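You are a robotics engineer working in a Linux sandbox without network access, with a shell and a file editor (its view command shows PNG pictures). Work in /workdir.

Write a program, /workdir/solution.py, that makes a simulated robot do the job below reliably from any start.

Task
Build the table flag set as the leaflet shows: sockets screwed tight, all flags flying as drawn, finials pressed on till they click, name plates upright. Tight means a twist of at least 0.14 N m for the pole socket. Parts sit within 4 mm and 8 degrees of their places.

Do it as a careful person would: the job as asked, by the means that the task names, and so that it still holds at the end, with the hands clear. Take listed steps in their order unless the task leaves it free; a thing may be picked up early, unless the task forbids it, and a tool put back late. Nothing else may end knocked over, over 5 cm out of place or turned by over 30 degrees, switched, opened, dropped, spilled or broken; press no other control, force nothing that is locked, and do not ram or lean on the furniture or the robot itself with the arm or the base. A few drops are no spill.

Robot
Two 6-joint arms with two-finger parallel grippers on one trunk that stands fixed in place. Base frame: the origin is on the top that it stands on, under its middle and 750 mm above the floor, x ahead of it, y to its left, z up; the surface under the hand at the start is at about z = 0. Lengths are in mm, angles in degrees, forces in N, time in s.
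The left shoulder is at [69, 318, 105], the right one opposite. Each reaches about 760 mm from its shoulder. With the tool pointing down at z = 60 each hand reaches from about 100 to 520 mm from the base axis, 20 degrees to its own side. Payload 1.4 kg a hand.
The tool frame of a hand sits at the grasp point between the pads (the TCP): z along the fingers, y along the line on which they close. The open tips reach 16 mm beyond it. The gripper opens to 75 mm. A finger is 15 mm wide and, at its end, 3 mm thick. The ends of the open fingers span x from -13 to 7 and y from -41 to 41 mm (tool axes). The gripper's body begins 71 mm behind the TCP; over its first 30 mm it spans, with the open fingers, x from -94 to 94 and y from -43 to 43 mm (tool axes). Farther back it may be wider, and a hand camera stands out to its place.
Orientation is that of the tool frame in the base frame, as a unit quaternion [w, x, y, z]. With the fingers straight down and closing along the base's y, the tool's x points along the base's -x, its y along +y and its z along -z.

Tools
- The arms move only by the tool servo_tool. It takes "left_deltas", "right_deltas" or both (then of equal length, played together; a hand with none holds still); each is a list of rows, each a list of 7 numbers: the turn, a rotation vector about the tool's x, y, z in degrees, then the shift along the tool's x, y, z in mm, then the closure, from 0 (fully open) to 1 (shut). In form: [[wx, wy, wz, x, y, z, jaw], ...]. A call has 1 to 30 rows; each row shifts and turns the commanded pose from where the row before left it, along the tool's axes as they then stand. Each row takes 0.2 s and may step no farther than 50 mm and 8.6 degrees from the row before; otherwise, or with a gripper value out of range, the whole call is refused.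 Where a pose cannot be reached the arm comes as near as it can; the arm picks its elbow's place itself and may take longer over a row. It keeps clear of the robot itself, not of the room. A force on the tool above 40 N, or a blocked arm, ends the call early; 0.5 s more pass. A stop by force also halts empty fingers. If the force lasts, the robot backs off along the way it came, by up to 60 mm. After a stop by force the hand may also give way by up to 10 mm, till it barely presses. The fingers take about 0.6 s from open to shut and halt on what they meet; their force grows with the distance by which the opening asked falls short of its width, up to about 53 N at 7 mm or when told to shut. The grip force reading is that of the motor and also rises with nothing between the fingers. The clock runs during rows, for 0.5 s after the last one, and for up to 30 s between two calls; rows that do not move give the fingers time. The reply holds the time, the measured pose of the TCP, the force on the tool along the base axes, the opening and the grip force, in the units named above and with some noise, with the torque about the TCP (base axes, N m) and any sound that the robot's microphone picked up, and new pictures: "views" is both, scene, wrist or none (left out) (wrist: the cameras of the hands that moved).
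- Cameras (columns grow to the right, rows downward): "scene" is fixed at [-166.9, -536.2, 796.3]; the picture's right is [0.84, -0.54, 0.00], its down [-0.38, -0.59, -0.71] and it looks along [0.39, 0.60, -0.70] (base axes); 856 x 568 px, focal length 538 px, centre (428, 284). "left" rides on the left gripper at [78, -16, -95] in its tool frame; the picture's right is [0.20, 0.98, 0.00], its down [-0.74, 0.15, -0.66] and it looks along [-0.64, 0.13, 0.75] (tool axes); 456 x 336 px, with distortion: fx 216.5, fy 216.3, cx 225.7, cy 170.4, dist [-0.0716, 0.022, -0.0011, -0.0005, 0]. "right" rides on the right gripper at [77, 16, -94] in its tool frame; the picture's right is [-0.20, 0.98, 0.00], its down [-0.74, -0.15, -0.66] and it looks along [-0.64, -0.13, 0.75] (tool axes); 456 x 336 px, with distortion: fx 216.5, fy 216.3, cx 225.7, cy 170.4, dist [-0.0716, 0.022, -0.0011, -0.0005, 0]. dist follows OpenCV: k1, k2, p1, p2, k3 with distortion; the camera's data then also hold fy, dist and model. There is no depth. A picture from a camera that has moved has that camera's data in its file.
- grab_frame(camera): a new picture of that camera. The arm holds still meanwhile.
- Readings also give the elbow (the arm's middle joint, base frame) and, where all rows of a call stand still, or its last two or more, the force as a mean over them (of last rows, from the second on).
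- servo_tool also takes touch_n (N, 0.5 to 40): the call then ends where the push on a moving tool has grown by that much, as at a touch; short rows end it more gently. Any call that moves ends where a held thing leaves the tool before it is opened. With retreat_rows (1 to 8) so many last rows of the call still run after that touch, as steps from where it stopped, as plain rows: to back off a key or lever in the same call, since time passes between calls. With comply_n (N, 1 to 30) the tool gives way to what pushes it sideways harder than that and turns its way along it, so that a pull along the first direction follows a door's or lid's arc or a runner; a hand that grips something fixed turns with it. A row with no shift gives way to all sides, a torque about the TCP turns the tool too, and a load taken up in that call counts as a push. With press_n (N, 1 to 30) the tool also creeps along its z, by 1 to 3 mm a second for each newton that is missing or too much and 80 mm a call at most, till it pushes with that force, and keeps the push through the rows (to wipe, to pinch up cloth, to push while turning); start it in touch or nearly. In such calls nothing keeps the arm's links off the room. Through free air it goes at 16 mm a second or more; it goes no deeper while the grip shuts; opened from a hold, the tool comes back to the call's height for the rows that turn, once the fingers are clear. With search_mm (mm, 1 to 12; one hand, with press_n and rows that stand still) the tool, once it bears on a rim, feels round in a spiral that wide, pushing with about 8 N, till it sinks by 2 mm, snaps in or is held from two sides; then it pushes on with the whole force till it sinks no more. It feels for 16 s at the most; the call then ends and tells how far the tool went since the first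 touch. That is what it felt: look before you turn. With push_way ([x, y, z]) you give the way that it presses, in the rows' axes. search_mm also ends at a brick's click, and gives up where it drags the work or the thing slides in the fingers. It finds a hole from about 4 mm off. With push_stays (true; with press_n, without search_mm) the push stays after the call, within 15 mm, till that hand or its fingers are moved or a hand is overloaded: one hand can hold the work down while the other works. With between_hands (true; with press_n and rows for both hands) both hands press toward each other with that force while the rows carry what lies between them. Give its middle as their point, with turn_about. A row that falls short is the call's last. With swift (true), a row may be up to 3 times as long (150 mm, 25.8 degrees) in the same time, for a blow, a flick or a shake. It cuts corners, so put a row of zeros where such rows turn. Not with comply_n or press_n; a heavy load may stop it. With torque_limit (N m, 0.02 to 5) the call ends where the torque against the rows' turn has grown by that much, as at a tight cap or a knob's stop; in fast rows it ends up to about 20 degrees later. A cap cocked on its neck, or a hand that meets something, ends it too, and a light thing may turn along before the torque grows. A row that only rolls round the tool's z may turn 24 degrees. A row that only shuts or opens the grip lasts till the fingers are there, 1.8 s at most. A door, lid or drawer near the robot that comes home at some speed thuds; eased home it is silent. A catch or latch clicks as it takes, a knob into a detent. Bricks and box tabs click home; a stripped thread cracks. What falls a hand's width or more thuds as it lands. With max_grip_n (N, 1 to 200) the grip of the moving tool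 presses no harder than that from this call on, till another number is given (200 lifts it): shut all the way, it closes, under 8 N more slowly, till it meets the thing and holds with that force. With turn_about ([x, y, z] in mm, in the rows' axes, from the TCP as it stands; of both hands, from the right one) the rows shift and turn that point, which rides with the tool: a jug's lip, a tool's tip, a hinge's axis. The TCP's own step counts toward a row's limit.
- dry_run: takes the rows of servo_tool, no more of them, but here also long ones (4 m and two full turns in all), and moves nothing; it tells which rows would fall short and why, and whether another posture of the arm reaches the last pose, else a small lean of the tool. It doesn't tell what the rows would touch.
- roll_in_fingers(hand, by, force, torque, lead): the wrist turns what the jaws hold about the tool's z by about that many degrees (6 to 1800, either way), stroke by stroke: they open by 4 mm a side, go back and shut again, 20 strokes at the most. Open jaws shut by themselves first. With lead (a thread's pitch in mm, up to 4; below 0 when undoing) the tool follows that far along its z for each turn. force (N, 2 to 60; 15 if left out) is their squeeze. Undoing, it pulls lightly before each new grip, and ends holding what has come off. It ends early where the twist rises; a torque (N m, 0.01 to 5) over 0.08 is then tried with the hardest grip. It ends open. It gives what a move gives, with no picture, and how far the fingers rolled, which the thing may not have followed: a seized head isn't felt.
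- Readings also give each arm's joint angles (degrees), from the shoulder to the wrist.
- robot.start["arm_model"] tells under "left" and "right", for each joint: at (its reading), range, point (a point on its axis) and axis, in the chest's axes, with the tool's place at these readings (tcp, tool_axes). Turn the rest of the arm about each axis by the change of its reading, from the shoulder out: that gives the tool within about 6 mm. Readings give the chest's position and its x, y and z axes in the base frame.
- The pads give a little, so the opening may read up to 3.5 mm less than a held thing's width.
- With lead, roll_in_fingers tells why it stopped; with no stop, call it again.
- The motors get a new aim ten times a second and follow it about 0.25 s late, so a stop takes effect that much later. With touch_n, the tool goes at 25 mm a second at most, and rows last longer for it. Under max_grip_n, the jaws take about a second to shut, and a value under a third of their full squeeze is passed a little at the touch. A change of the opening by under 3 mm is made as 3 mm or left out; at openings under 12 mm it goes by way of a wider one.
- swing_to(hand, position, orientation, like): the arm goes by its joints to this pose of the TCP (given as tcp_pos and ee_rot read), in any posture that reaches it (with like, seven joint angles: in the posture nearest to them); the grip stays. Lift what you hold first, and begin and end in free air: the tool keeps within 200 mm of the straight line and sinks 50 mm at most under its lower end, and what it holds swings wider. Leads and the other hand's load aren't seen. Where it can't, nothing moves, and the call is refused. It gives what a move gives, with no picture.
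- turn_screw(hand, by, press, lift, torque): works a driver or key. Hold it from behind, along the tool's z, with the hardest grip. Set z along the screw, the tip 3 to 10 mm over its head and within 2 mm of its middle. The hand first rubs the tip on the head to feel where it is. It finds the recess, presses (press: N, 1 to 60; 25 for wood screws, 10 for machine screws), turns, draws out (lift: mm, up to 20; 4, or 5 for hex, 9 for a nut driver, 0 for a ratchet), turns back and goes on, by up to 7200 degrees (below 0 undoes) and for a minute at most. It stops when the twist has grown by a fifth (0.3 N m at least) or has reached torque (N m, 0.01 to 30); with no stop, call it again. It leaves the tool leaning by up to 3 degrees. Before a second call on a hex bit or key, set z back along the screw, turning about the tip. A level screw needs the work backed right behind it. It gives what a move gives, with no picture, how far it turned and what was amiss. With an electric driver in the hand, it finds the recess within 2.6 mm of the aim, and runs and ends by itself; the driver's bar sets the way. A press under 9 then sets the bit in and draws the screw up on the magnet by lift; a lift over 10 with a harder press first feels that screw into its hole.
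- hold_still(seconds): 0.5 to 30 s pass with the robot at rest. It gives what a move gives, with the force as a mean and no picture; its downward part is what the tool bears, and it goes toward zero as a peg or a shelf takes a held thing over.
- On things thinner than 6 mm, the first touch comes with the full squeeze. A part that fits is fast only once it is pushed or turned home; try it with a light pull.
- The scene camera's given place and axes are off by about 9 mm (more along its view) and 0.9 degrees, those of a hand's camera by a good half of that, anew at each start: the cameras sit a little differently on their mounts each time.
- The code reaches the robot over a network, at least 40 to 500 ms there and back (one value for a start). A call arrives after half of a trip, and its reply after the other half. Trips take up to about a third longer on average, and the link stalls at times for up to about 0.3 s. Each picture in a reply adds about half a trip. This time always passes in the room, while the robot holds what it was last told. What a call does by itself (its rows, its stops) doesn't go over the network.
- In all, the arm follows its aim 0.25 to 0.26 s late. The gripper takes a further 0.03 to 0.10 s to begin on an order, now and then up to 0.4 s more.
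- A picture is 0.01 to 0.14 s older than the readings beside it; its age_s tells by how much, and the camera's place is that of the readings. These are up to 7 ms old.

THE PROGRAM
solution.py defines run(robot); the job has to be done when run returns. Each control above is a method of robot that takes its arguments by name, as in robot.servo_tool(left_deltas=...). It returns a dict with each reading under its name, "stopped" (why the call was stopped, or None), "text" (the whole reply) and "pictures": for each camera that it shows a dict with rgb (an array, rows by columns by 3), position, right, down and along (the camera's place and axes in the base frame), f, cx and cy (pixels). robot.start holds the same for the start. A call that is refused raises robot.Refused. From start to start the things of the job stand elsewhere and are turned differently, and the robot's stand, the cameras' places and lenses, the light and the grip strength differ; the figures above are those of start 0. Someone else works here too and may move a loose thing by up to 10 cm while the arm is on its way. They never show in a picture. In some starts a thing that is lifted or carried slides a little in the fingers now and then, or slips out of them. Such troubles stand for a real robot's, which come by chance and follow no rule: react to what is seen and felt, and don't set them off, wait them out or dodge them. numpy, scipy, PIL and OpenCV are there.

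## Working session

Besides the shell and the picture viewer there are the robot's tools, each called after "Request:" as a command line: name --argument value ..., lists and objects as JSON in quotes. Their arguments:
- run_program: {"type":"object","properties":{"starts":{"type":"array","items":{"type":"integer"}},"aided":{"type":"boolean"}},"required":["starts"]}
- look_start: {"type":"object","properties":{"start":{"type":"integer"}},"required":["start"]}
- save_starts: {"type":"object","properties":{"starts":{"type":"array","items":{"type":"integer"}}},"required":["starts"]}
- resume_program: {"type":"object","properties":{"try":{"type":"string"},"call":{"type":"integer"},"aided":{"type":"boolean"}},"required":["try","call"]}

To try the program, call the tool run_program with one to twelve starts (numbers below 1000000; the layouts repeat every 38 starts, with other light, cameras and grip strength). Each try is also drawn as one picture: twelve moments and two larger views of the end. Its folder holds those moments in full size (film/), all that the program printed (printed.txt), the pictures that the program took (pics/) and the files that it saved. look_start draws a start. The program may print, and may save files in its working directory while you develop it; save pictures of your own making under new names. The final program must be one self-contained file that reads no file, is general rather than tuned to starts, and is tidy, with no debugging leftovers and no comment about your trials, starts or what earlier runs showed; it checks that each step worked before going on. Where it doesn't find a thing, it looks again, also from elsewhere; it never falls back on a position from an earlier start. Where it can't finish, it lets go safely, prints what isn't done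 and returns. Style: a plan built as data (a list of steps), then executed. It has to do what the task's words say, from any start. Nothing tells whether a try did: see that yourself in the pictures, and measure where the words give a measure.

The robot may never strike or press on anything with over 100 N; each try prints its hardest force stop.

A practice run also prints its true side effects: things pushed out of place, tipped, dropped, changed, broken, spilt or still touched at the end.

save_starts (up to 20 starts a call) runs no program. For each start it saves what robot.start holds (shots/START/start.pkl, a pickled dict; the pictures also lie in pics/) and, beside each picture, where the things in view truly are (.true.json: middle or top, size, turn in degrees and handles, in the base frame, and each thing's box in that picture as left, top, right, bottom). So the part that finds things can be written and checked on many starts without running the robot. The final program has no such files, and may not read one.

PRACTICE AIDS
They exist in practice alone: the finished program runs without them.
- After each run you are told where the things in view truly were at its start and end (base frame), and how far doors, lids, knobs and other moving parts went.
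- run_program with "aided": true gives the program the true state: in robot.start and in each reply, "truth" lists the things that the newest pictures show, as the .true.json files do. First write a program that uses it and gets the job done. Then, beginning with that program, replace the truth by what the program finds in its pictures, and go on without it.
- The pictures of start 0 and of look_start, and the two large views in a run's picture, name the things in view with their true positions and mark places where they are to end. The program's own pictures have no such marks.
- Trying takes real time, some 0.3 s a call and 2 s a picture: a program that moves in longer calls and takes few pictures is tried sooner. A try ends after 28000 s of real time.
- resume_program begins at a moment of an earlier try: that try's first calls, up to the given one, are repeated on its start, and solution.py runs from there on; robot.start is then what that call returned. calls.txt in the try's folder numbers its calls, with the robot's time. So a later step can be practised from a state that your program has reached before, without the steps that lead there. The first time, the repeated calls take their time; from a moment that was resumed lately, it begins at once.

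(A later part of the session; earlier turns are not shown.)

View /workdir/runs/048_start115/film.png

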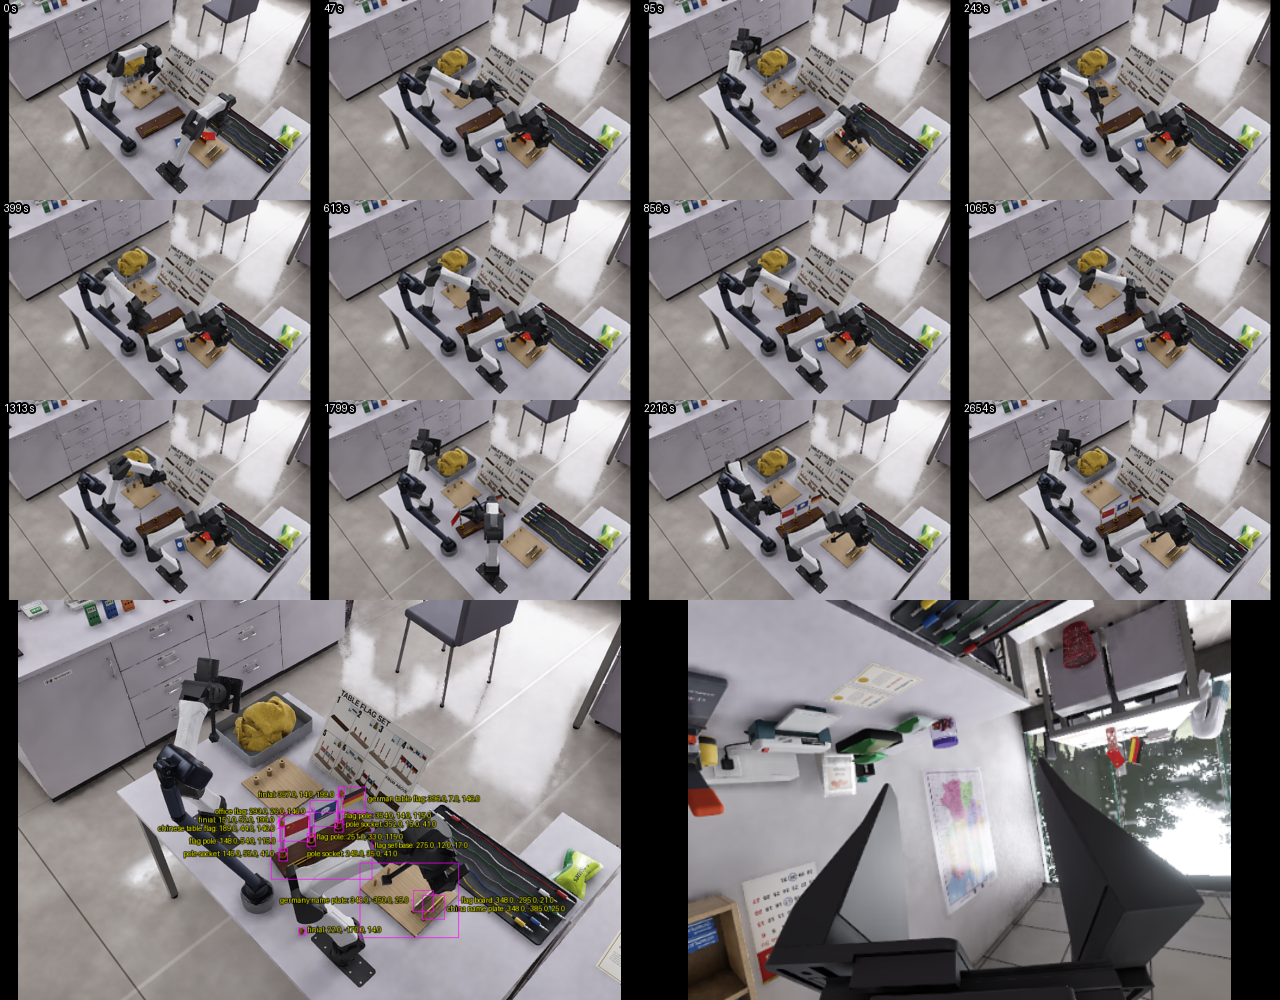

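```bash
cd /workdir && ls -l --time-style=full-iso runs/048_start*/film.png | awk '{print $7,$9}'; sed -n '/## press on the China finial 0/,$p' runs/048_start115/out.txt | cut -c1-220 | head -150; grep -n '^##' runs/048_start115/out.txt | tail -14
```

```text
00:00:00.000000000 runs/048_start105/film.png
00:00:00.000000000 runs/048_start106/film.png
00:00:00.000000000 runs/048_start107/film.png
00:00:00.000000000 runs/048_start108/film.png
00:00:00.000000000 runs/048_start109/film.png
00:00:00.000000000 runs/048_start110/film.png
00:00:00.000000000 runs/048_start111/film.png
00:00:00.000000000 runs/048_start113/film.png
00:00:00.000000000 runs/048_start114/film.png
00:00:00.000000000 runs/048_start115/film.png
00:00:00.000000000 runs/048_start132/film.png
00:00:00.000000000 runs/048_start136/film.png
## press on the China finial 0
    finial scores 0.83 0.88 (known 0.83 0.88), 2.1 mm from where it was, lean 86
    move: left cost 6.1 w 15.2 grasp at [-8.16  0.   19.02] tilt 45 goal [157.67  51.18 185.4 ] lean 0
    confirmed 0.57 0.82 [ 0.47 -0.14  0.28  1.1  -0.26  1.18]
    pole board seen 0.80 0.95 [-0.32  0.   -0.36] [ 0.35 -0.08 -0.4 ]
      line up 0.5 0.48293168310803686 [-0.07  0.12  0.05  0.21 -0.22  0.09] 126
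    pick miss [-0.64  0.17 -0.5   0.04  0.27 -0.12]
    in hand: width 15.1 support 0.82 n 56 [-0.78 -0.32  0.17 -0.35 -0.35  0.13] [0.27 0.18 0.94 0.82 0.94 0.96]
    pole board seen 0.80 0.99 [ 1.25 -0.78  0.01] [ 0.23 -0.19 -0.58]
    move: left cost 2.7 w 15.2 grasp at [-9.17 -0.27 17.87] tilt 45 goal [157.67  51.18 185.4 ] lean 0
      line up 0.7 1.1730640191667456 [ 0.12 -0.12 -0.18 -0.07 -0.02  0.11] 9
    in hand: width 15.1 support 0.68 n 58 [-0.53  0.54 -0.23  1.44  4.56 -0.36] [0.27 0.19 0.93 0.77 0.94 0.96]
    side view 0.54 n 127 [-2.17 -0.47 -0.51] way [-0.39 -0.85  0.35]
    side view 0.48 n 230 [ 0.14 -1.56 -0.54] way [ 0.75 -0.63 -0.21]
    in hand: width 15.1 support 0.63 n 191 [ 0.52 -0.38  0.81 -2.3  -7.79  0.04] [0.12 0.16 0.29 0.55 0.54 0.94]
    top seen 0.67 n 218 [ 3.04 -0.64 -3.01] [0.32 0.39 0.31] from foot [ 4.09 -1.56 -7.88]
      line up 0.4 0.7066458374743082 [ 0.28 -0.23 -0.05 -0.28 -0.27  0.18] 46
    peck [0. 0.] above [-0.14  0.68  3.3 ] reached [ 3.13 -0.44  2.08] [-0.6 -0.9  3.2]
      line up 0.7 0.6265000079077305 [ 0.36 -0.45  0.08 -0.39  0.07  0.53] 70
the finial has slid in the fingers (0.52)
    in hand: width 15.1 support 0.68 n 92 [ -2.1   -0.38  -5.48   0.66 127.01  -0.3 ] [0.38 0.2  1.12 0.85 0.7  0.77]
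    side view 0.44 n 172 [-1.47 -2.05  0.49] way [ 0.12 -0.96  0.24]
    side view 0.64 n 101 [ 0.78  0.58 -1.57] way [-0.71 -0.52  0.47]
    in hand: width 15.1 support 0.60 n 177 [1.97 0.15 0.69 0.72 0.13 0.08] [0.34 0.13 0.14 0.57 0.61 0.98]
    top seen 0.81 n 185 [0.52 0.12 1.51] [0.36 0.5  0.4 ] from foot [ -2.41   1.27 -21.18]
TROUBLE at call 700 []
press on the China finial: the left arm can't reach that far
    in hand: width 15.1 support 0.65 n 88 [ 0.15 -0.03 -0.19 -0.16 -1.28  0.  ] [0.86 0.16 0.33 0.58 0.66 0.99]
== ck 702 clock 1990 cpu 126 next 0 press on the office finial
## press on the office finial 0
    move: left cost 2.3 w 15.2 grasp at [ 9.53 -0.58  8.55] tilt 77 goal [260.44  29.67 185.53] lean 0
      line up 0.7 1.745644210600884 [ 0.16  0.01 -0.34  0.22  0.1   0.05] 121
the finial has slid in the fingers (0.56)
    in hand: width 15.1 support 0.75 n 147 [-2.34 -0.35 -4.29 -0.53 66.76  0.29] [0.57 0.13 0.24 0.91 0.69 0.78]
    side view 0.58 n 131 [-1.68 -0.8   1.64] way [-0.95 -0.23  0.22]
    in hand: width 15.1 support 0.66 n 191 [ 0.15 -0.01 -0.19 -0.38  0.93 -0.06] [0.12 0.16 0.37 0.66 0.56 0.93]
    top seen 0.78 n 201 [ 0.59 -0.99 -2.28] [0.1  0.3  0.09] from foot [  2.96 -12.74  -5.59]
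TROUBLE at call 709 []
press on the office finial: the left arm can't reach that far
    in hand: width 15.1 support 0.73 n 150 [-0.01  0.06 -0.2  -0.39  0.06  0.02] [0.14 0.16 0.56 0.64 0.63 0.93]
== ck 711 clock 2022 cpu 131 next 0 press on the Germany finial
## press on the Germany finial 0
    move: left cost 12.9 w 15.2 grasp at [ 7.79 -0.99  6.32] tilt 145 goal [279.57 120.    12.01] lean 106
    in hand: width 15.1 support 0.75 n 150 [ 0.25  0.11 -0.94 -1.07  1.37 -0.05] [0.15 0.16 0.52 0.64 0.68 0.92]
      line up 0.5 1.3758075868040835 [ 0.27  0.   -0.24 -0.02  0.21  0.25] 174
    set down miss [-1.7   1.03 -0.1   0.18  0.16 -0.12]
    finial scores 0.79 0.96 (known 0.59 0.64), 2.1 mm from where it was, lean 105
    finial scores 0.69 0.94 (known 0.48 0.51), 2.3 mm from where it was, lean 105
    move: right cost 5.4 w 15.2 grasp at [-12.32   0.    11.81] tilt 75 goal [363.22   8.17 185.66] lean 0
    confirmed 0.78 0.87 [-0.32 -0.94  2.1  -0.77 -2.33 -0.97]
      line up 0.4 0.7654499426192001 [-0.02 -0.24  0.08 -0.41  0.    0.05] 84
    pick miss [-0.12 -1.68 -1.72 -0.54  0.11 -0.16]
    in hand: width 15.3 support 0.76 n 93 [ 0.29 -0.03 -0.15 -0.54  0.2  -0.1 ] [0.69 0.14 0.25 0.46 0.6  0.99]
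    move: right cost 1.7 w 15.2 grasp at [-10.69   0.02  12.42] tilt 75 goal [363.22   8.17 185.66] lean 0
      line up 0.7 1.9057451221086006 [-0.1   0.06 -0.41  0.35  0.05 -0.03] 9
    in hand: width 15.3 support 0.73 n 94 [ 0.21 -0.08 -0.12  1.    0.34  0.07] [0.75 0.14 0.26 0.49 0.6  0.98]
    side view 0.84 n 123 [-0.58  0.71 -1.27] way [-0.98  0.04  0.19]
    in hand: width 15.3 support 0.77 n 152 [ 0.07 -0.01  0.03 -0.02 -0.03  0.02] [0.35 0.13 0.14 0.47 0.51 0.98]
    top seen 0.85 n 219 [ 1.79  0.24 -1.62] [0.1  0.31 0.09] from foot [ 3.72 -0.52 -6.35]
      line up 0.4 1.2488380093489493 [-0.04 -0.17 -0.19 -0.05  0.17  0.04] 46
    peck [0. 0.] above [-0.47 -0.63  0.57] reached [ 0.27  0.19 -6.53] [ 1.7 -0.1  3.4]
    press 9 [-0.13 -0.68 -2.88] [0.7 1.  9.3] 15.3 
    press 15 [-1.52 -1.32 -5.93] [ 0.8  0.4 14.9] 15.3 snap
== ck 760 clock 2149 cpu 139 next 0 press on the China finial
## press on the China finial 1
    finial scores 0.84 0.97 (known 0.84 0.97), 0.8 mm from where it was, lean 102
    move: left cost 11.5 w 15.2 grasp at [-11.9   -3.19  11.81] tilt 75 goal [157.67  51.18 185.4 ] lean 0
    confirmed 0.79 0.95 [-0.26 -0.19 -0.66 -0.84  0.18  2.15]
      line up 0.7 0.48672371733576536 [ 0.03 -0.14  0.08 -0.08  0.09 -0.05] 150
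    pick miss [-0.98 -1.03  1.6  -0.51 -0.21 -0.04]
    in hand: width 15.6 support 0.70 n 88 [ 0.25  0.08 -0.58  1.17 -0.6   0.  ] [0.81 0.18 0.23 0.54 0.61 0.97]
    move: left cost 3.6 w 15.2 grasp at [-12.73  -3.48  12.32] tilt 74 goal [157.67  51.18 185.4 ] lean 0
      line up 0.7 1.4155882805942537 [ 0.02  0.12  0.07 -0.37 -0.02  0.03] 9
    in hand: width 15.6 support 0.71 n 89 [ 0.04  0.27 -0.17 -0.53 -0.66  0.18] [0.73 0.16 0.2  0.47 0.6  0.96]
    side view 0.60 n 154 [-2.05 -4.21  2.5 ] way [-0.43 -0.87  0.24]
    in hand: width 15.6 support 0.67 n 149 [-0.65 -0.04 -0.07 -0.12  0.69  0.06] [0.36 0.15 0.12 0.46 0.52 0.96]
    top seen 0.80 n 228 [ 2.75  0.63 -2.84] [0.29 0.15 0.08] from foot [ 3.1  -1.16 -9.82]
      line up 0.4 0.260606191177226 [-0.15 -0.3  -0.09  0.11 -0.22 -0.03] 37
    peck [0. 0.] above [0.18 0.03 2.55] reached [ 2.62 -1.08  0.85] [2.3 1.7 0.5]
      line up 0.7 1.2537724801044114 [-0.25 -0.15 -0.07  0.17 -0.2  -0.33] 61
    in hand: width 15.3 support 0.68 n 89 [ 0.2   0.08 -0.17  0.53 -0.66  0.07] [0.75 0.15 0.21 0.52 0.58 0.97]
    side view 0.69 n 136 [ 0.24  3.05 -0.26] way [-0.3  -0.86  0.41]
    in hand: width 15.3 support 0.72 n 133 [0.09 0.   0.04 0.   0.45 0.06] [0.36 0.14 0.12 0.49 0.49 0.97]
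    top seen 0.83 n 219 [0.05 0.52 0.1 ] [0.28 0.14 0.08] from foot [-1.27 -0.31 -7.85]
      line up 0.5 0.18296936640657965 [-0.29 -0.32  0.08  0.2  -0.17 -0.14] 80
    peck [0. 0.] above [0.15 0.05 3.24] reached [-0.05 -0.15 -7.29] [-1.2 -2.4  2.9]
    press 9 [ 0.92  2.33 -1.12] [-0.6  0.5  8. ] 15.1 
    press 15 [ 2.48  4.44 -3.06] [-1.5 -1.7 14.3] 15.1 
    press 20 [ 2.71  6.03 -4.08] [ 0.2  0.8 17.8] 14.8 snap
== ck 804 clock 2273 cpu 151 next 0 press on the office finial
## press on the office finial 1
    finial scores 0.77 0.92 (known 0.77 0.92), 2.0 mm from where it was, lean 83
    move: left cost 15.5 w 15.2 grasp at [-10.8   -2.89  12.67] tilt 68 goal [260.44  29.67 185.53] lean 0
    confirmed 0.62 0.84 [-0.37  0.27  0.31 -0.76  1.99  0.7 ]
    pole board seen 0.74 0.83 [ 0.54  1.02 -0.43] [ 0.25 -0.19 -0.42]
      line up 0.7 1.0774222463190373 [ 0.21 -0.15  0.11  0.03  0.03  0.22] 219
    pick miss [-0.59  1.53  6.5  -0.02  0.21  0.36]
    in hand: width 15.3 support 0.94 n 63 [-0.39 -0.36 -0.07 -0.35 -1.29  0.4 ] [0.53 0.19 0.64 0.55 0.96 0.91]
    pole board seen 0.68 0.85 [ 0.69  0.63 -0.16] [ 0.26 -0.23 -0.56]
    move: left cost 3.0 w 15.2 grasp at [-15.63  -4.49  13.81] tilt 69 goal [260.44  29.67 185.53] lean 0
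      line up 0.7 0.7806564574152339 [-0.09 -0.07  0.26 -0.63 -0.06 -0.46] 9
    in hand: width 15.3 support 0.92 n 66 [ 0.46  0.    1.02 -0.24  0.36 -0.02] [0.54 0.19 0.62 0.55 0.98 0.91]
    side view 0.64 n 173 [-0.72 -2.55 -0.44] way [-0.43 -0.78  0.46]
    side view 0.61 n 145 [-7.94  1.29  1.24] way [-0.94  0.17  0.31]
    in hand: width 15.3 support 0.83 n 197 [-0.18 -0.    0.08  0.34 -1.28 -0.08] [0.18 0.17 0.24 0.46 0.66 0.9 ]
    top seen 0.71 n 248 [ 2.32  0.97 -0.16] [0.18 0.23 0.27] from foot [ 2.52 -0.08 -9.03]
      line up 0.5 0.3911277323868516 [ 0.02  0.41 -0.59  0.85  0.21  0.46] 28
    peck [0. 0.] above [0.11 0.21 2.23] reached [-0.43 -0.6  -6.28] [3.1 3.7 4.6]
    press 9 [ 0.62 -0.36 -3.36] [-0.8 -1.3  8.8] 14.3 
    press 15 [ 1.17 -1.16 -5.16] [ 3.2 -0.4 14.9] 14.0 
    press 20 [ 1.53 -1.08 -7.48] [ 0.6 -1.8 17.2] 14.0 
    press 24 [  1.08  -1.16 -11.35] [ 1.3 -1.5 20.6] 14.0 
    press 27 [  1.81  -0.88 -12.35] [ 0.7 -2.1 25.1] 13.8 
    press 30 [  1.38  -1.16 -13.29] [ 0.1 -1.5 29.2] 13.8 
TROUBLE at call 840 ['stops so far: 1', 'stopped in row 4 (left hand): the arm was blocked; the commanded pose is now the measured one']
press on the office finial: the left arm can't bear down in that posture
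    in hand: width 13.0 support 0.82 n 57 [-1.05 -0.31  1.78 -0.74  1.73  0.33] [0.55 0.2  0.6  0.77 1.13 0.92]
TROUBLE at call 843 ['heard: thud', 'stops so far: 1', 'stopped in row 4 (left hand): the held thing left the tool; the commanded pose is now the measured one']
put the part down: the left arm was stopped: stopped in row 4 (left hand): the held thing left the tool; the commanded pose is now the measured one
== ck 843 clock 2368 cpu 154 next 0 press on the office finial
## press on the office finial 2
    move: left cost 9.9 w 15.2 grasp at [-16.3   -4.95  11.05] tilt 68 goal [ 296.86 -131.88    7.68] lean 86
TROUBLE at call 848 ['stops so far: 1']
press on the office finial: the finial is not between the fingers
== ck 848 clock 2381 cpu 155 next 0 press on the office finial
## press on the office finial 3
    finial scores 0.03 0.10 (known 0.03 0.10), 2.3 mm from where it was, lean 78
the finial is not where it was
    held up right [ 0.04  1.52 -3.22  0.67 -0.17 -0.65] [-2.   4.5 -2. ] 115
    finial scores 0.55 0.95 (known 0.55 0.95), 1.8 mm from where it was, lean 1
TROUBLE at call 912 ['stops so far: 1']
press on the office finial: no way is found to move the finial
== ck 912 clock 2585 cpu 176 next 0 press on the office finial
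## press on the office finial 4
    finial scores 0.56 0.91 (known 0.45 0.90), 0.9 mm from where it was, lean 1
TROUBLE at call 918 ['stops so far: 1']
press on the office finial: no way is found to move the finial
== ck 918 clock 2607 cpu 184 next 0 press on the office finial
## press on the office finial 5
    finial scores 0.65 0.97 (known 0.65 0.97), 1.1 mm from where it was, lean 1
TROUBLE at call 924 ['stops so far: 1']
press on the office finial: no way is found to move the finial
## end
not done
end clock 2653.6 cpu 193 calls 926
209:## stand the Germany pole in its socket 0
244:## fly the Germany flag 0
268:## fly the office flag 0
295:## fly the China flag 0
322:## press on the China finial 0
351:## press on the office finial 0
363:## press on the Germany finial 0
386:## press on the China finial 1
412:## press on the office finial 1
442:## press on the office finial 2
447:## press on the office finial 3
455:## press on the office finial 4
460:## press on the office finial 5
464:## end
```

```bash
cd /workdir && cat src/q_finials.py src/s_plan.py
```

```text
# ---------------------------------------------------------------- finials

FINIAL_GRIPS = Grips(FINIAL, 15.2, 27, 25, lambda x, height, tilt, depth: ((height - 10) / 4) ** 2 + (tilt / 60) ** 2 + ((depth - 7) / 7) ** 2,
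                     [0], (7, 9.5, 12), ROUND, np.arange(-135, 136, 7.5), (3, 6, 9.5, 11, 12.5))
FINIAL_RESTS = ((FINIAL.rests[0], (0, 8, -8, 15, -15)), (FINIAL.rests[1], LYING_LEANS))
FINIAL_SEATED = POLE_TOP - 9
PRESSES = (9, 15, 20, 24, 27, 30, 33)


def lowest_tip(grasps, width):
    """How low the fingers reach beside the part that they hold, in its frame."""
    tips = moved_balls(grasps, gripper_balls(1, width)[:2 * len(FINGER_BALLS)])
    return np.where(length(tips[..., :2]) < width / 2 + 4, tips[..., 2] - tips[..., 3], 99).min(-1)


def leaning_top(cell, k):
    """Where a pole's top is to be expected: the weight of the cloth tips it a little in its socket."""
    return seat(cell, STUDS[k], POLE_TOP) @ shift(x=3.5)


def finial_errand(cell, finial, k):
    goals = all_round(leaning_top(cell, k) @ shift(z=FINIAL_SEATED - POLE_TOP))

    def move(arm, grips, grasps, costs):
        fit = (lean(grasps) > 97) & (lowest_tip(grasps, grips.width) > (-4.8 if arm.held is finial else -2))
        return cheapest_move(cell, arm, finial, grips, grasps[fit], costs[fit], goals, 0, LIFT, force=27)

    return Errand(finial, (FINIAL_GRIPS,), LOW_LIFT, move, FINIAL_RESTS)


def press_finial(cell, k):
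    """Puts a finial on a pole and presses ever harder till it is heard to click. If it doesn't, a pole that has lain is to be turned over."""
    if (FINIAL, k) in cell.mounted:
        return
    move = fetch(cell, FINIAL, finial_errand, k)
    arm, finial = move.arm, move.arm.held
    arm.heard = ""
    Insertion(cell, move, Thing(CLAD_TOP, leaning_top(cell, k)), POLE_TOP - FINIAL_SEATED, (1.2, 1.2), 8).run()
    arm.set_opening(0, max_grip_n=200)
    entered = arm.tool[:3, 3]
    for force in PRESSES:
        if "snap" in arm.heard or length(arm.tool[:3, 3] - entered) > 16:
            break
        push(arm, force)
        print("    press", force, arm.tool[:3, 3] - entered, arm.force, arm.width, arm.heard)
    push(arm, 0)
    if "snap" not in arm.heard:
        if cell.mounted[POLE, k].has_lain:
            pole, _ = cell.mounted.pop((POLE, k)), cell.mounted.pop((FLAGS[k], k))
            pole.pose = pole.pose @ END_FOR_END
        arm.glide(shift(z=20) @ arm.tool, 4)
        raise Trouble("the finial doesn't click")
    arm.settle(arm.solve(pose(arm.tool[:3, :3], entered - 2.5 * UP)))
    let_go(arm)
    finial.pose, cell.mounted[FINIAL, k] = leaning_top(cell, k) @ shift(z=FINIAL_SEATED - POLE_TOP), finial
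    withdraw(arm)


# ---------------------------------------------------------------- the plan

@dataclass(eq=False)
class Step:
    """One piece of the job, and the kind of part and the place that it is about.

    Stages come in the leaflet's order; within a stage, the order is free."""
    stage: int
    text: str
    action: callable
    kind: Kind = None
    place: int = None
    done: bool = False
    troubles: int = 0


def make_plan():
    places = list(enumerate(("China", "office", "Germany")))
    return [Step(0, "look round", survey),
            Step(1, "find the parts", take_stock),
            Step(2, "pull apart any flags that are stuck together", untangle_flags),
            *(Step(3, f"screw the {name} socket tight", fit_socket, SOCKET, k) for k, name in places),
            *(Step(4, f"stand the {name} pole in its socket", place_pole, POLE, k) for k, name in places),
            *(Step(5, f"fly the {name} flag", fit_flag, FLAGS[k], k) for k, name in places[::-1]),
            *(Step(6, f"press on the {name} finial", press_finial, FINIAL, k) for k, name in places),
            *(Step(7, f"stand the {kind.name} in its slot", stand_plate, kind, k) for k, kind in enumerate(PLATES)),
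            Step(8, "check that all flags still fly as drawn", check_flags)]


MOST_TROUBLES = 6


def attempt(robot, text, action, *arguments):
    """Does something, and tells whether it worked."""
    try:
        action(*arguments)
        return True
    except (Trouble, robot.Refused, ArithmeticError, LookupError, ValueError) as trouble:
        print(f"{text}: {trouble}")
        return False


def back_off(cell, arm):
    """Takes a hand out of its work, the way it came, and sees what it still holds."""
    tight = cell.space(arm).clearance(arm.joints)[0] < 8
    if arm.held is not None and gripping(arm):
        if tight:
            arm.glide(shift(z=np.clip(arm.arrived[2, 3] - arm.tool[2, 3], 12, 100)) @ arm.tool, 4)
    elif tight:
        if arm.held is None and arm.opening == 0 and arm.width > 3:
            let_go(arm)
        withdraw(arm, 30)
    if arm.held is not None:
        check_grip(arm)


def recover(cell, afresh):
    """Gets ready for another try after trouble; to begin afresh, the hands put down what they hold."""
    cell.busy, cell.zones = None, []
    for arm in cell.arms:
        attempt(cell.robot, "back off", back_off, cell, arm)
    for thing in list(cell.lost):
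        seats = [place for place, part in cell.mounted.items() if part is thing]
        attempt(cell.robot, f"find the {thing.kind.name}", *((check_seat, cell, *seats[0]) if seats else (find_again, cell, thing)))
    cell.lost.clear()
    for arm in cell.arms:
        if arm.held is not None and afresh(arm.held):
            attempt(cell.robot, "put the part down", put_away, cell, arm)


def open_steps(cell, steps):
    """The steps still to do, the next one first. A part that has left its seat opens its step again."""
    held = [arm.held.kind for arm in cell.arms if arm.held]
    return sorted((step for step in steps if not step.done or step.kind and (step.kind, step.place) not in cell.mounted),
                  key=lambda step: (step.stage, step.kind not in held, step.troubles))


def carry_out(cell, steps):
    while (step := next(iter(open_steps(cell, steps)), None)) and step.troubles < MOST_TROUBLES:
        cell.troubles = step.troubles
        step.done = attempt(cell.robot, step.text, step.action, cell, *[step.place] * bool(step.kind))
        if not step.done:
            step.troubles += 1
            recover(cell, lambda part: step.troubles % 2 == 0 and part.kind in (SOCKET, FINIAL, *FLAGS))


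def clear_hands(cell):
    recover(cell, lambda part: True)
    for arm in cell.arms:
        attempt(cell.robot, "park", cell.park, arm)


def run(robot):
    cell, steps = Cell(robot), make_plan()
    carry_out(cell, steps)
    clear_hands(cell)
    left = [step.text for step in open_steps(cell, steps)]
    print("not done: " + "; ".join(left) if left else "the flag set is built")
```

```bash
cd /workdir && ls -l --time-style=full-iso runs/048_start*/out.txt | awk '{print $6,$7,$9}'; for s in 110 132 136; do echo "=== $s"; grep -n -B7 -A3 "held thing left" runs/048_start$s/out.txt | cut -c1-200 | grep -v "line up" | head -50; done
```

```text
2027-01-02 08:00:55.745730854 runs/048_start105/out.txt
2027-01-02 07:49:54.225699229 runs/048_start106/out.txt
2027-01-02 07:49:03.089696785 runs/048_start107/out.txt
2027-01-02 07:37:02.641662343 runs/048_start108/out.txt
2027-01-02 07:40:40.149672741 runs/048_start109/out.txt
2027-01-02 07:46:39.165689904 runs/048_start110/out.txt
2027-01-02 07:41:31.329675188 runs/048_start111/out.txt
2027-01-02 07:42:43.033678616 runs/048_start113/out.txt
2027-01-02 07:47:37.485692692 runs/048_start114/out.txt
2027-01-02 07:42:59.845679420 runs/048_start115/out.txt
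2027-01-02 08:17:23.305778066 runs/048_start132/out.txt
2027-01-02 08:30:08.949814668 runs/048_start136/out.txt
=== 110
72-## screw the Germany socket tight 0
73-    socket scores 0.68 0.89 (known 0.25 0.47), 10.4 mm from where it was, lean 103
74-    socket scores 0.67 0.89 (known 0.27 0.52), 10.4 mm from where it was, lean 103
75-    move: left cost 19.4 w 27 grasp at [-12.09   3.24   6.32] tilt 97 goal [308.65 160.    16.56] lean 101
76-    confirmed 0.61 0.85 [ 0.41 -0.03 -0.08 -0.04  0.78  0.07]
78-    pick miss [-1.43 -1.39  0.05 -0.16  0.55  0.05]
79:TROUBLE at call 220 ['stopped in row 5 (left hand): the held thing left the tool; the commanded pose is now the measured one']
80:screw the Germany socket tight: the left arm was stopped: stopped in row 5 (left hand): the held thing left the tool; the commanded pose is now the measured one
81-TROUBLE at call 222 []
82-back off: the socket is not between the fingers
83-== ck 222 clock 629 cpu 75 next 0 screw the office socket tight
=== 132
63-    socket scores 0.76 0.96 (known 0.68 0.95), 4.0 mm from where it was, lean 0
64-    move: left cost 0.4 w 17.3 grasp at [-1.85 -0.5  39.49] tilt 22 goal [441.77  15.66  21.93] lean 0
65-    confirmed 0.80 0.97 [-0.12  0.03 -0.54  0.65 -0.35  0.92]
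67-    pick miss [-0.83  1.89 -0.75  0.11 -0.13  0.17]
68-    in hand: width 17.2 support 0.86 n 189 [-0.6  -0.33  0.53  0.03  0.08  0.03] [0.13 0.12 0.46 0.21 0.21 0.88]
69-    move: left cost 0.0 w 17.3 grasp at [-3.11 -1.18 37.65] tilt 22 goal [441.77  15.66  21.93] lean 0
70:TROUBLE at call 233 ['stopped in row 5 (left hand): the held thing left the tool; the commanded pose is now the measured one']
71:screw the China socket tight: the left arm was stopped: stopped in row 5 (left hand): the held thing left the tool; the commanded pose is now the measured one
72-TROUBLE at call 234 []
73-back off: the socket is not between the fingers
74-== ck 234 clock 881 cpu 85 next 0 screw the office socket tight
--
204-    socket scores 0.71 0.96 (known 0.63 0.96), 5.7 mm from where it was, lean 0
205-    move: right cost 0.3 w 17.3 grasp at [-2.91  0.   36.  ] tilt 0 goal [337.87  -4.37  22.57] lean 0
206-    confirmed 0.62 0.98 [-0.15 -0.45 -0.69  0.23  0.05  0.31]
208-    pick miss [-1.34  0.96  0.17  0.05  0.08 -0.01]
209-    in hand: width 17.0 support 0.87 n 167 [-0.67  0.22  0.43 -0.1  -0.68  0.26] [0.25 0.09 0.35 0.19 0.26 0.89]
210-    move: right cost 0.2 w 17.3 grasp at [-4.06 -0.22 33.99] tilt 1 goal [337.87  -4.37  22.57] lean 0
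211:TROUBLE at call 581 ['stopped in row 13 (right hand): the held thing left the tool; the commanded pose is now the measured one']
212:screw the office socket tight: the right arm was stopped: stopped in row 13 (right hand): the held thing left the tool; the commanded pose is now the measured one
213-TROUBLE at call 582 []
214-back off: the socket is not between the fingers
215-== ck 582 clock 1914 cpu 140 next 0 screw the office socket tight
=== 136
36-    tug 24 apart 35.1 | [-2.85 12.4   6.21 -0.1   0.8   0.44] [  7.3 -17.6  -9.1] 13.8 | [  0.28 -14.33 -17.92  -1.86   1.38  -0.22] [-3.2 20.3 10.2] 0.8
37-    tug 24 apart 38.5 | [-2.73 14.    7.86 -0.05  0.61  0.37] [  3.7 -18.4 -11.4] 13.8 | [  0.95 -15.6  -17.98  -1.76   1.32  -0.17] [-3.1 21.1 11. ] 0.8
38-    tug 24 apart 41.6 | [-3.1  15.15  8.44 -0.13  0.66  0.33] [  5.1 -18.  -10.4] 13.8 | [  1.37 -17.24 -18.72  -1.75   1.34  -0.33] [-3.2 22.3 11.7] 0.8
39-    tug 24 apart 45.3 | [-3.18 16.32  9.96  0.01  0.6   0.28] [  3.6 -19.5 -10.8] 13.8 | [  1.98 -18.97 -19.35  -1.69   1.28  -0.37] [-3.4 22.1 11.3] 0.8
40-    tug 24 apart 48.6 | [-3.6  17.78 10.52 -0.1   0.7   0.36] [  9.5 -16.7  -9.3] 13.8 | [  2.28 -20.32 -20.35  -1.61   1.27  -0.43] [-3.7 20.7  9.7] 0.8
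41-    tug 24 apart 52.0 | [-3.93 19.73 11.01 -0.11  0.64  0.34] [  7.2 -17.6 -10.5] 13.8 | [  2.38 -21.38 -21.44  -1.65   1.28  -0.34] [-4.9 21.6 10.4] 0.8
42-    tug 24 apart 237.2 | [-15.08  38.39  52.4   -8.57   0.34  -2.54] [ 1.9 -1.8 -2.4] 0.0 | [  -5.25 -141.93 -115.32  -25.51   13.1   -22.06] [-0.5  0.2  0.9] 0.8
43:TROUBLE at call 167 ['stopped in row 1 (left hand): the held thing left the tool; the commanded pose is now the measured one']
44-pull apart any flags that are stuck together: the left arm can't bear down in that posture
45-TROUBLE at call 169 []
46-back off: the German flag is not between the fingers
--
114-    socket scores 0.81 0.93 (known 0.81 0.93), 4.2 mm from where it was, lean 101
115-    move: right cost 7.2 w 17.3 grasp at [-9.99 -2.68 37.08] tilt 60 goal [304.66   4.16  23.58] lean 0
116-    confirmed 0.48 0.88 [ 0.94  0.46 -0.1  -1.53 -0.28 -0.05]
118-    pick miss [ 1.69  0.05  1.93 -0.47 -0.27  0.57]
119-    in hand: width 16.6 support 0.92 n 153 [-0.02  0.04  1.73 -0.11  0.45 -0.12] [0.2  0.14 0.42 0.47 0.28 0.91]
120-    move: right cost 6.6 w 17.3 grasp at [-9.92 -2.62 31.7 ] tilt 60 goal [210.   100.     5.61] lean 22
121:TROUBLE at call 348 ['stopped in row 6 (right hand): the held thing left the tool; the commanded pose is now the measured one']
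122:screw the office socket tight: the right arm was stopped: stopped in row 6 (right hand): the held thing left the tool; the commanded pose is now the measured one
123-TROUBLE at call 349 []
124-back off: the socket is not between the fingers
125-== ck 349 clock 1410 cpu 120 next 0 screw the Germany socket tight
```

```bash
cd /workdir && cat src/m_fitting.py
```

```text
# ---------------------------------------------------------------- bringing a part into its seat

HOVER = 3.0


def seat(cell, place, height):
    return cell.base.pose @ shift(*place, height)


def sight_base(cell, views, point):
    """Sets the base, with all that is on it, to where the views show it near a point."""
    seen = sight_stand(cell, cell.base, views, point)
    if seen.support < 0.45:
        cell.lost.add(cell.base)
        raise Trouble("the base has moved")
    if seen.support > 0:
        move_along(cell, cell.base, seen.pose)


def by_base(cell, view, point):
    """The view, moved so that it shows the base where that is taken to be."""
    seen = sight_stand(cell, cell.base, [view], point)
    return view.moved(cell.base.pose @ inverse(seen.pose), 0.4) if seen.support > 0.45 else view


def check_seat(cell, kind, k, view=None):
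    """Makes sure from two sides that a part is in its seat. One that is found elsewhere counts as loose again."""
    part = cell.mounted[kind, k]
    in_base = inverse(cell.base.pose) @ part.pose

    def misplaced(seen):
        rises = carry(seen, kind.corners)[:, Z] - carry(cell.base.pose @ in_base, kind.corners)[:, Z]
        print("    in seat?", kind.name, rises.max(), (inverse(cell.base.pose @ in_base) @ seen)[:3, 3])
        return np.abs(rises).max() > 4.5 or length((inverse(cell.base.pose @ in_base) @ seen)[:2, 3]) > 5

    if view:
        sight_base(cell, [view], part.pose[:3, 3])
        point = part.pose[:3, 3] + 35 * UP
        views = [view, by_base(cell, cell.look_at(point, 180, skip=[part], square_to=point - view.camera[:3, 3], elevation=40), part.pose[:3, 3])]
        seen = fit_thing(kind, part.pose, views, cell.others(part), (1.5, 1.5, 2, 3, 3, 3), (5, 3, 2))
        print(f"    seat support {seen.support:.2f}")
        if seen.support > 0.65 and not misplaced(seen.pose):
            return
    views, found = locate(cell, part), part.pose
    if length(found[:3, 3] - (cell.base.pose @ in_base)[:3, 3]) < 30:
        sight_base(cell, views, found[:3, 3])
    part.pose = found if misplaced(found) else cell.base.pose @ in_base
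    if misplaced(found):
        del cell.mounted[kind, k]
        raise Trouble(f"the {kind.name} is not in its seat")


def sight_top(top, views, part):
    """Sets the top of a pole to where the views show it under a held part; tells whether they fix its place."""
    start = best_shift(top.kind.drawn, top.pose, [view.without([part]) for view in views], 12)
    fit = fit_outline(top.kind.drawn, start, views, (2, 2, 2, 1, 1, 0.1), part.pieces(), (3, 2, 2))
    print(f"    top seen {fit.support:.2f} n {fit.count}", fit.pose[:3, 3] - top.pose[:3, 3], fit.spread[:3], "from foot", fit.pose[:3, 3] - part.pose[:3, 3])
    if fit.support > 0.5:
        top.pose, top.support = pose(top.pose[:3, :3], fit.pose[:3, 3]), fit.support
    return fit.support > 0.5 and fit.spread[:2].max() < 0.7


def likeliest_spot(misses, capture, sight_line):
    """Where a hole most likely is, from its supposed place, after the part has met its rim at these spots.

    The flatter the camera's line of sight, the less it tells about the distance."""
    steps = np.arange(-8, 8.1, 0.25)
    spots, along = np.dstack(np.meshgrid(steps, steps)), unit(sight_line[:2])
    stretch = np.clip(1.3 * length(sight_line[:2]) / abs(sight_line[Z]), 1, 2.5)
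    belief = (1 + (length(spots - (spots @ along)[..., None] * along * (1 - 1 / stretch)) / 2) ** 2) ** -2.5
    for miss in misses:
        belief *= 1 - 0.92 * np.exp(-length((spots - miss) / capture) ** 4)
    return spots.reshape(-1, 2)[cv2.GaussianBlur(belief, (0, 0), sigmaX=2 * capture[0], sigmaY=2 * capture[1]).argmax()]


class Insertion:
    """Feels the held part into a hole or onto a pin of the target, whose rim lies that high above the move's goal.

    capture is how far off the part may be along the target's x and y, and probe how far below the rim it is sent."""

    def __init__(self, cell, move, target, rim, capture, probe):
        self.cell, self.arm, self.part, self.target, self.capture, self.probe = cell, move.arm, move.arm.held, target, np.array(capture), probe
        self.at_rim, self.aside = inverse(target.pose) @ move.goal @ shift(z=rim), np.zeros(2)

    def tool(self, height):
        return self.target.pose @ shift(*self.aside, height) @ self.at_rim @ self.arm.grasp

    def place(self, T=None):
        """Where the part, or another pose, is from the part's place on the rim."""
        return (inverse(self.target.pose) @ (self.part.pose if T is None else T))[:3, 3] - self.at_rim[:3, 3]

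    def line_up(self, height, tries):
        return self.arm.line_up(self.tool(height), -UP, 0.45 * self.capture.min(), tries, inverse(self.arm.grasp)[:3, 3])

    def sight_base(self, views):
        sight_base(self.cell, views, (self.target.pose @ self.at_rim)[:3, 3])

    def arrive(self):
        self.cell.go(self.arm, self.arm.postures(self.tool(HOVER + 14)))
        if self.target is self.cell.base:
            self.sight_base([check_grip(self.arm)])

    def take_sight(self, helped):
        """Looks where the target lies under the part, and gives the line of sight.

        If help is asked for, or the hand's own camera looks too flatly, the other hand looks on from the side."""
        cell, arm, target, on_base = self.cell, self.arm, self.target, self.target is self.cell.base
        self.line_up(HOVER + 4 * (not on_base), 1)
        views = [check_grip(arm)]
        sight_line = self.place(views[0].camera)
        for _ in range(2):
            views += side_views(cell, arm, views) if helped or not on_base or unit(sight_line)[Z] < 0.5 else []
            if len(views) > 1:
                fit_grasp(arm, views)
                arm.taken = arm.grasp
            if on_base:
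                self.sight_base(views)
            if on_base or sight_top(target, views, self.part):
                break
        if not on_base and not target.support > 0.5:
            cell.lost.add(min(cell.all(POLE), key=lambda pole: pole.distance(target.pose[None, :3, 3])))
            raise Trouble("the top of the pole is not to be seen")
        return UP if len(views) > 1 else sight_line

    def peck(self):
        """Lowers the part, shaking it a little if it stands on the rim, and tells whether it went in."""
        arm, probe, above = self.arm, self.probe, self.place()
        arm.glide(shift(z=-above[Z] - probe) @ arm.tool, 3)
        if self.place()[Z] > -0.55 * probe:
            arm.servo(arm.aim + SHAKE)
        if -0.15 * probe > self.place()[Z] > -0.55 * probe:
            push(arm, 4)
        print("    peck", self.aside, "above", above, "reached", self.place(), arm.force)
        return self.place()[Z] < -0.55 * probe and length(self.place()[:2] / (self.capture + 6)) < 1

    def run(self):
        arm = self.arm
        self.part.failed += (self.tool(0),)
        self.arrive()
        felt = -np.inf  # how high the part has stood on the rim
        for series in range(4):
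            self.aside, misses = np.zeros(2), []
            arm.renew_aim(120)
            sight_line = self.take_sight(series > 0)
            if self.target is not self.cell.base:
                self.target.pose = shift(z=np.clip(felt - 0.5 - (self.target.pose @ self.at_rim)[Z, 3], 0, 4)) @ self.target.pose
            for _ in range(2 + series if self.target is self.cell.base else 1 + series // 2):
                self.aside = likeliest_spot(misses, self.capture, sight_line)
                if self.line_up(HOVER, 4) > 3:
                    arm.stale = np.inf
                else:
                    misses.append(self.place()[:2])
                    if self.peck():
                        return
                    felt = self.part.pose[Z, 3]
                arm.glide(shift(z=HOVER + 9 - self.place()[Z]) @ arm.tool, 5)
                if arm.stale == np.inf:
                    break
        raise Trouble(f"the {self.part.kind.name} doesn't find its seat")


def push(arm, force, at=None, way=-UP, **options):
    """Bears down or another way with a force, where the tool is or at another pose, shaking the joints so that all of it comes through."""
    posture = arm.joints if at is None else arm.postures(at)
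    aim = (arm.read if at is None else arm.build.read_joints(posture, 0)) + arm.push_offset(posture, force, way)
    aims = np.concatenate([np.linspace(arm.aim, aim, int(np.abs(aim - arm.aim).max() / 2) + 4)[1:], aim + 0.6 * SHAKE])
    if force and arm.first_short(aims) is not None or arm.drive(aims, **options):
        arm.shunned.append(posture)
        raise Trouble(f"the {arm.name} arm can't bear down in that posture")


def lower(arm, rest, rim, drop, **options):
    """Slides the held part from a rim that high straight down to the height of a pose, or so near it that it may drop the rest."""
    top, height = arm.tool, rest[2, 3]
    for _ in range(8):
        left = arm.held.pose[2, 3] - height
        goal = shift(z=arm.tool[2, 3] - top[2, 3] - min(left + 2, 22)) @ top
        arm.glide(goal, 4, **options)
        if arm.tool[2, 3] - goal[2, 3] > 5 and arm.held.pose[2, 3] - height < rim - 14:
            arm.servo(arm.aim + SHAKE)
        print("    lower", arm.held.pose[2, 3] - height, offset(arm.tool, top), arm.force, arm.reply[arm.name + "_grasp_force"], arm.width)
        if length(offset(arm.tool, top)[:2]) > 3.9:
            raise Trouble(f"the {arm.held.kind.name} goes down beside its seat")
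        if left < 20 or arm.tool[2, 3] - goal[2, 3] > 8:
            break
    if arm.held.pose[2, 3] - height > drop:
        raise Trouble(f"the {arm.held.kind.name} sticks on its way down")
```

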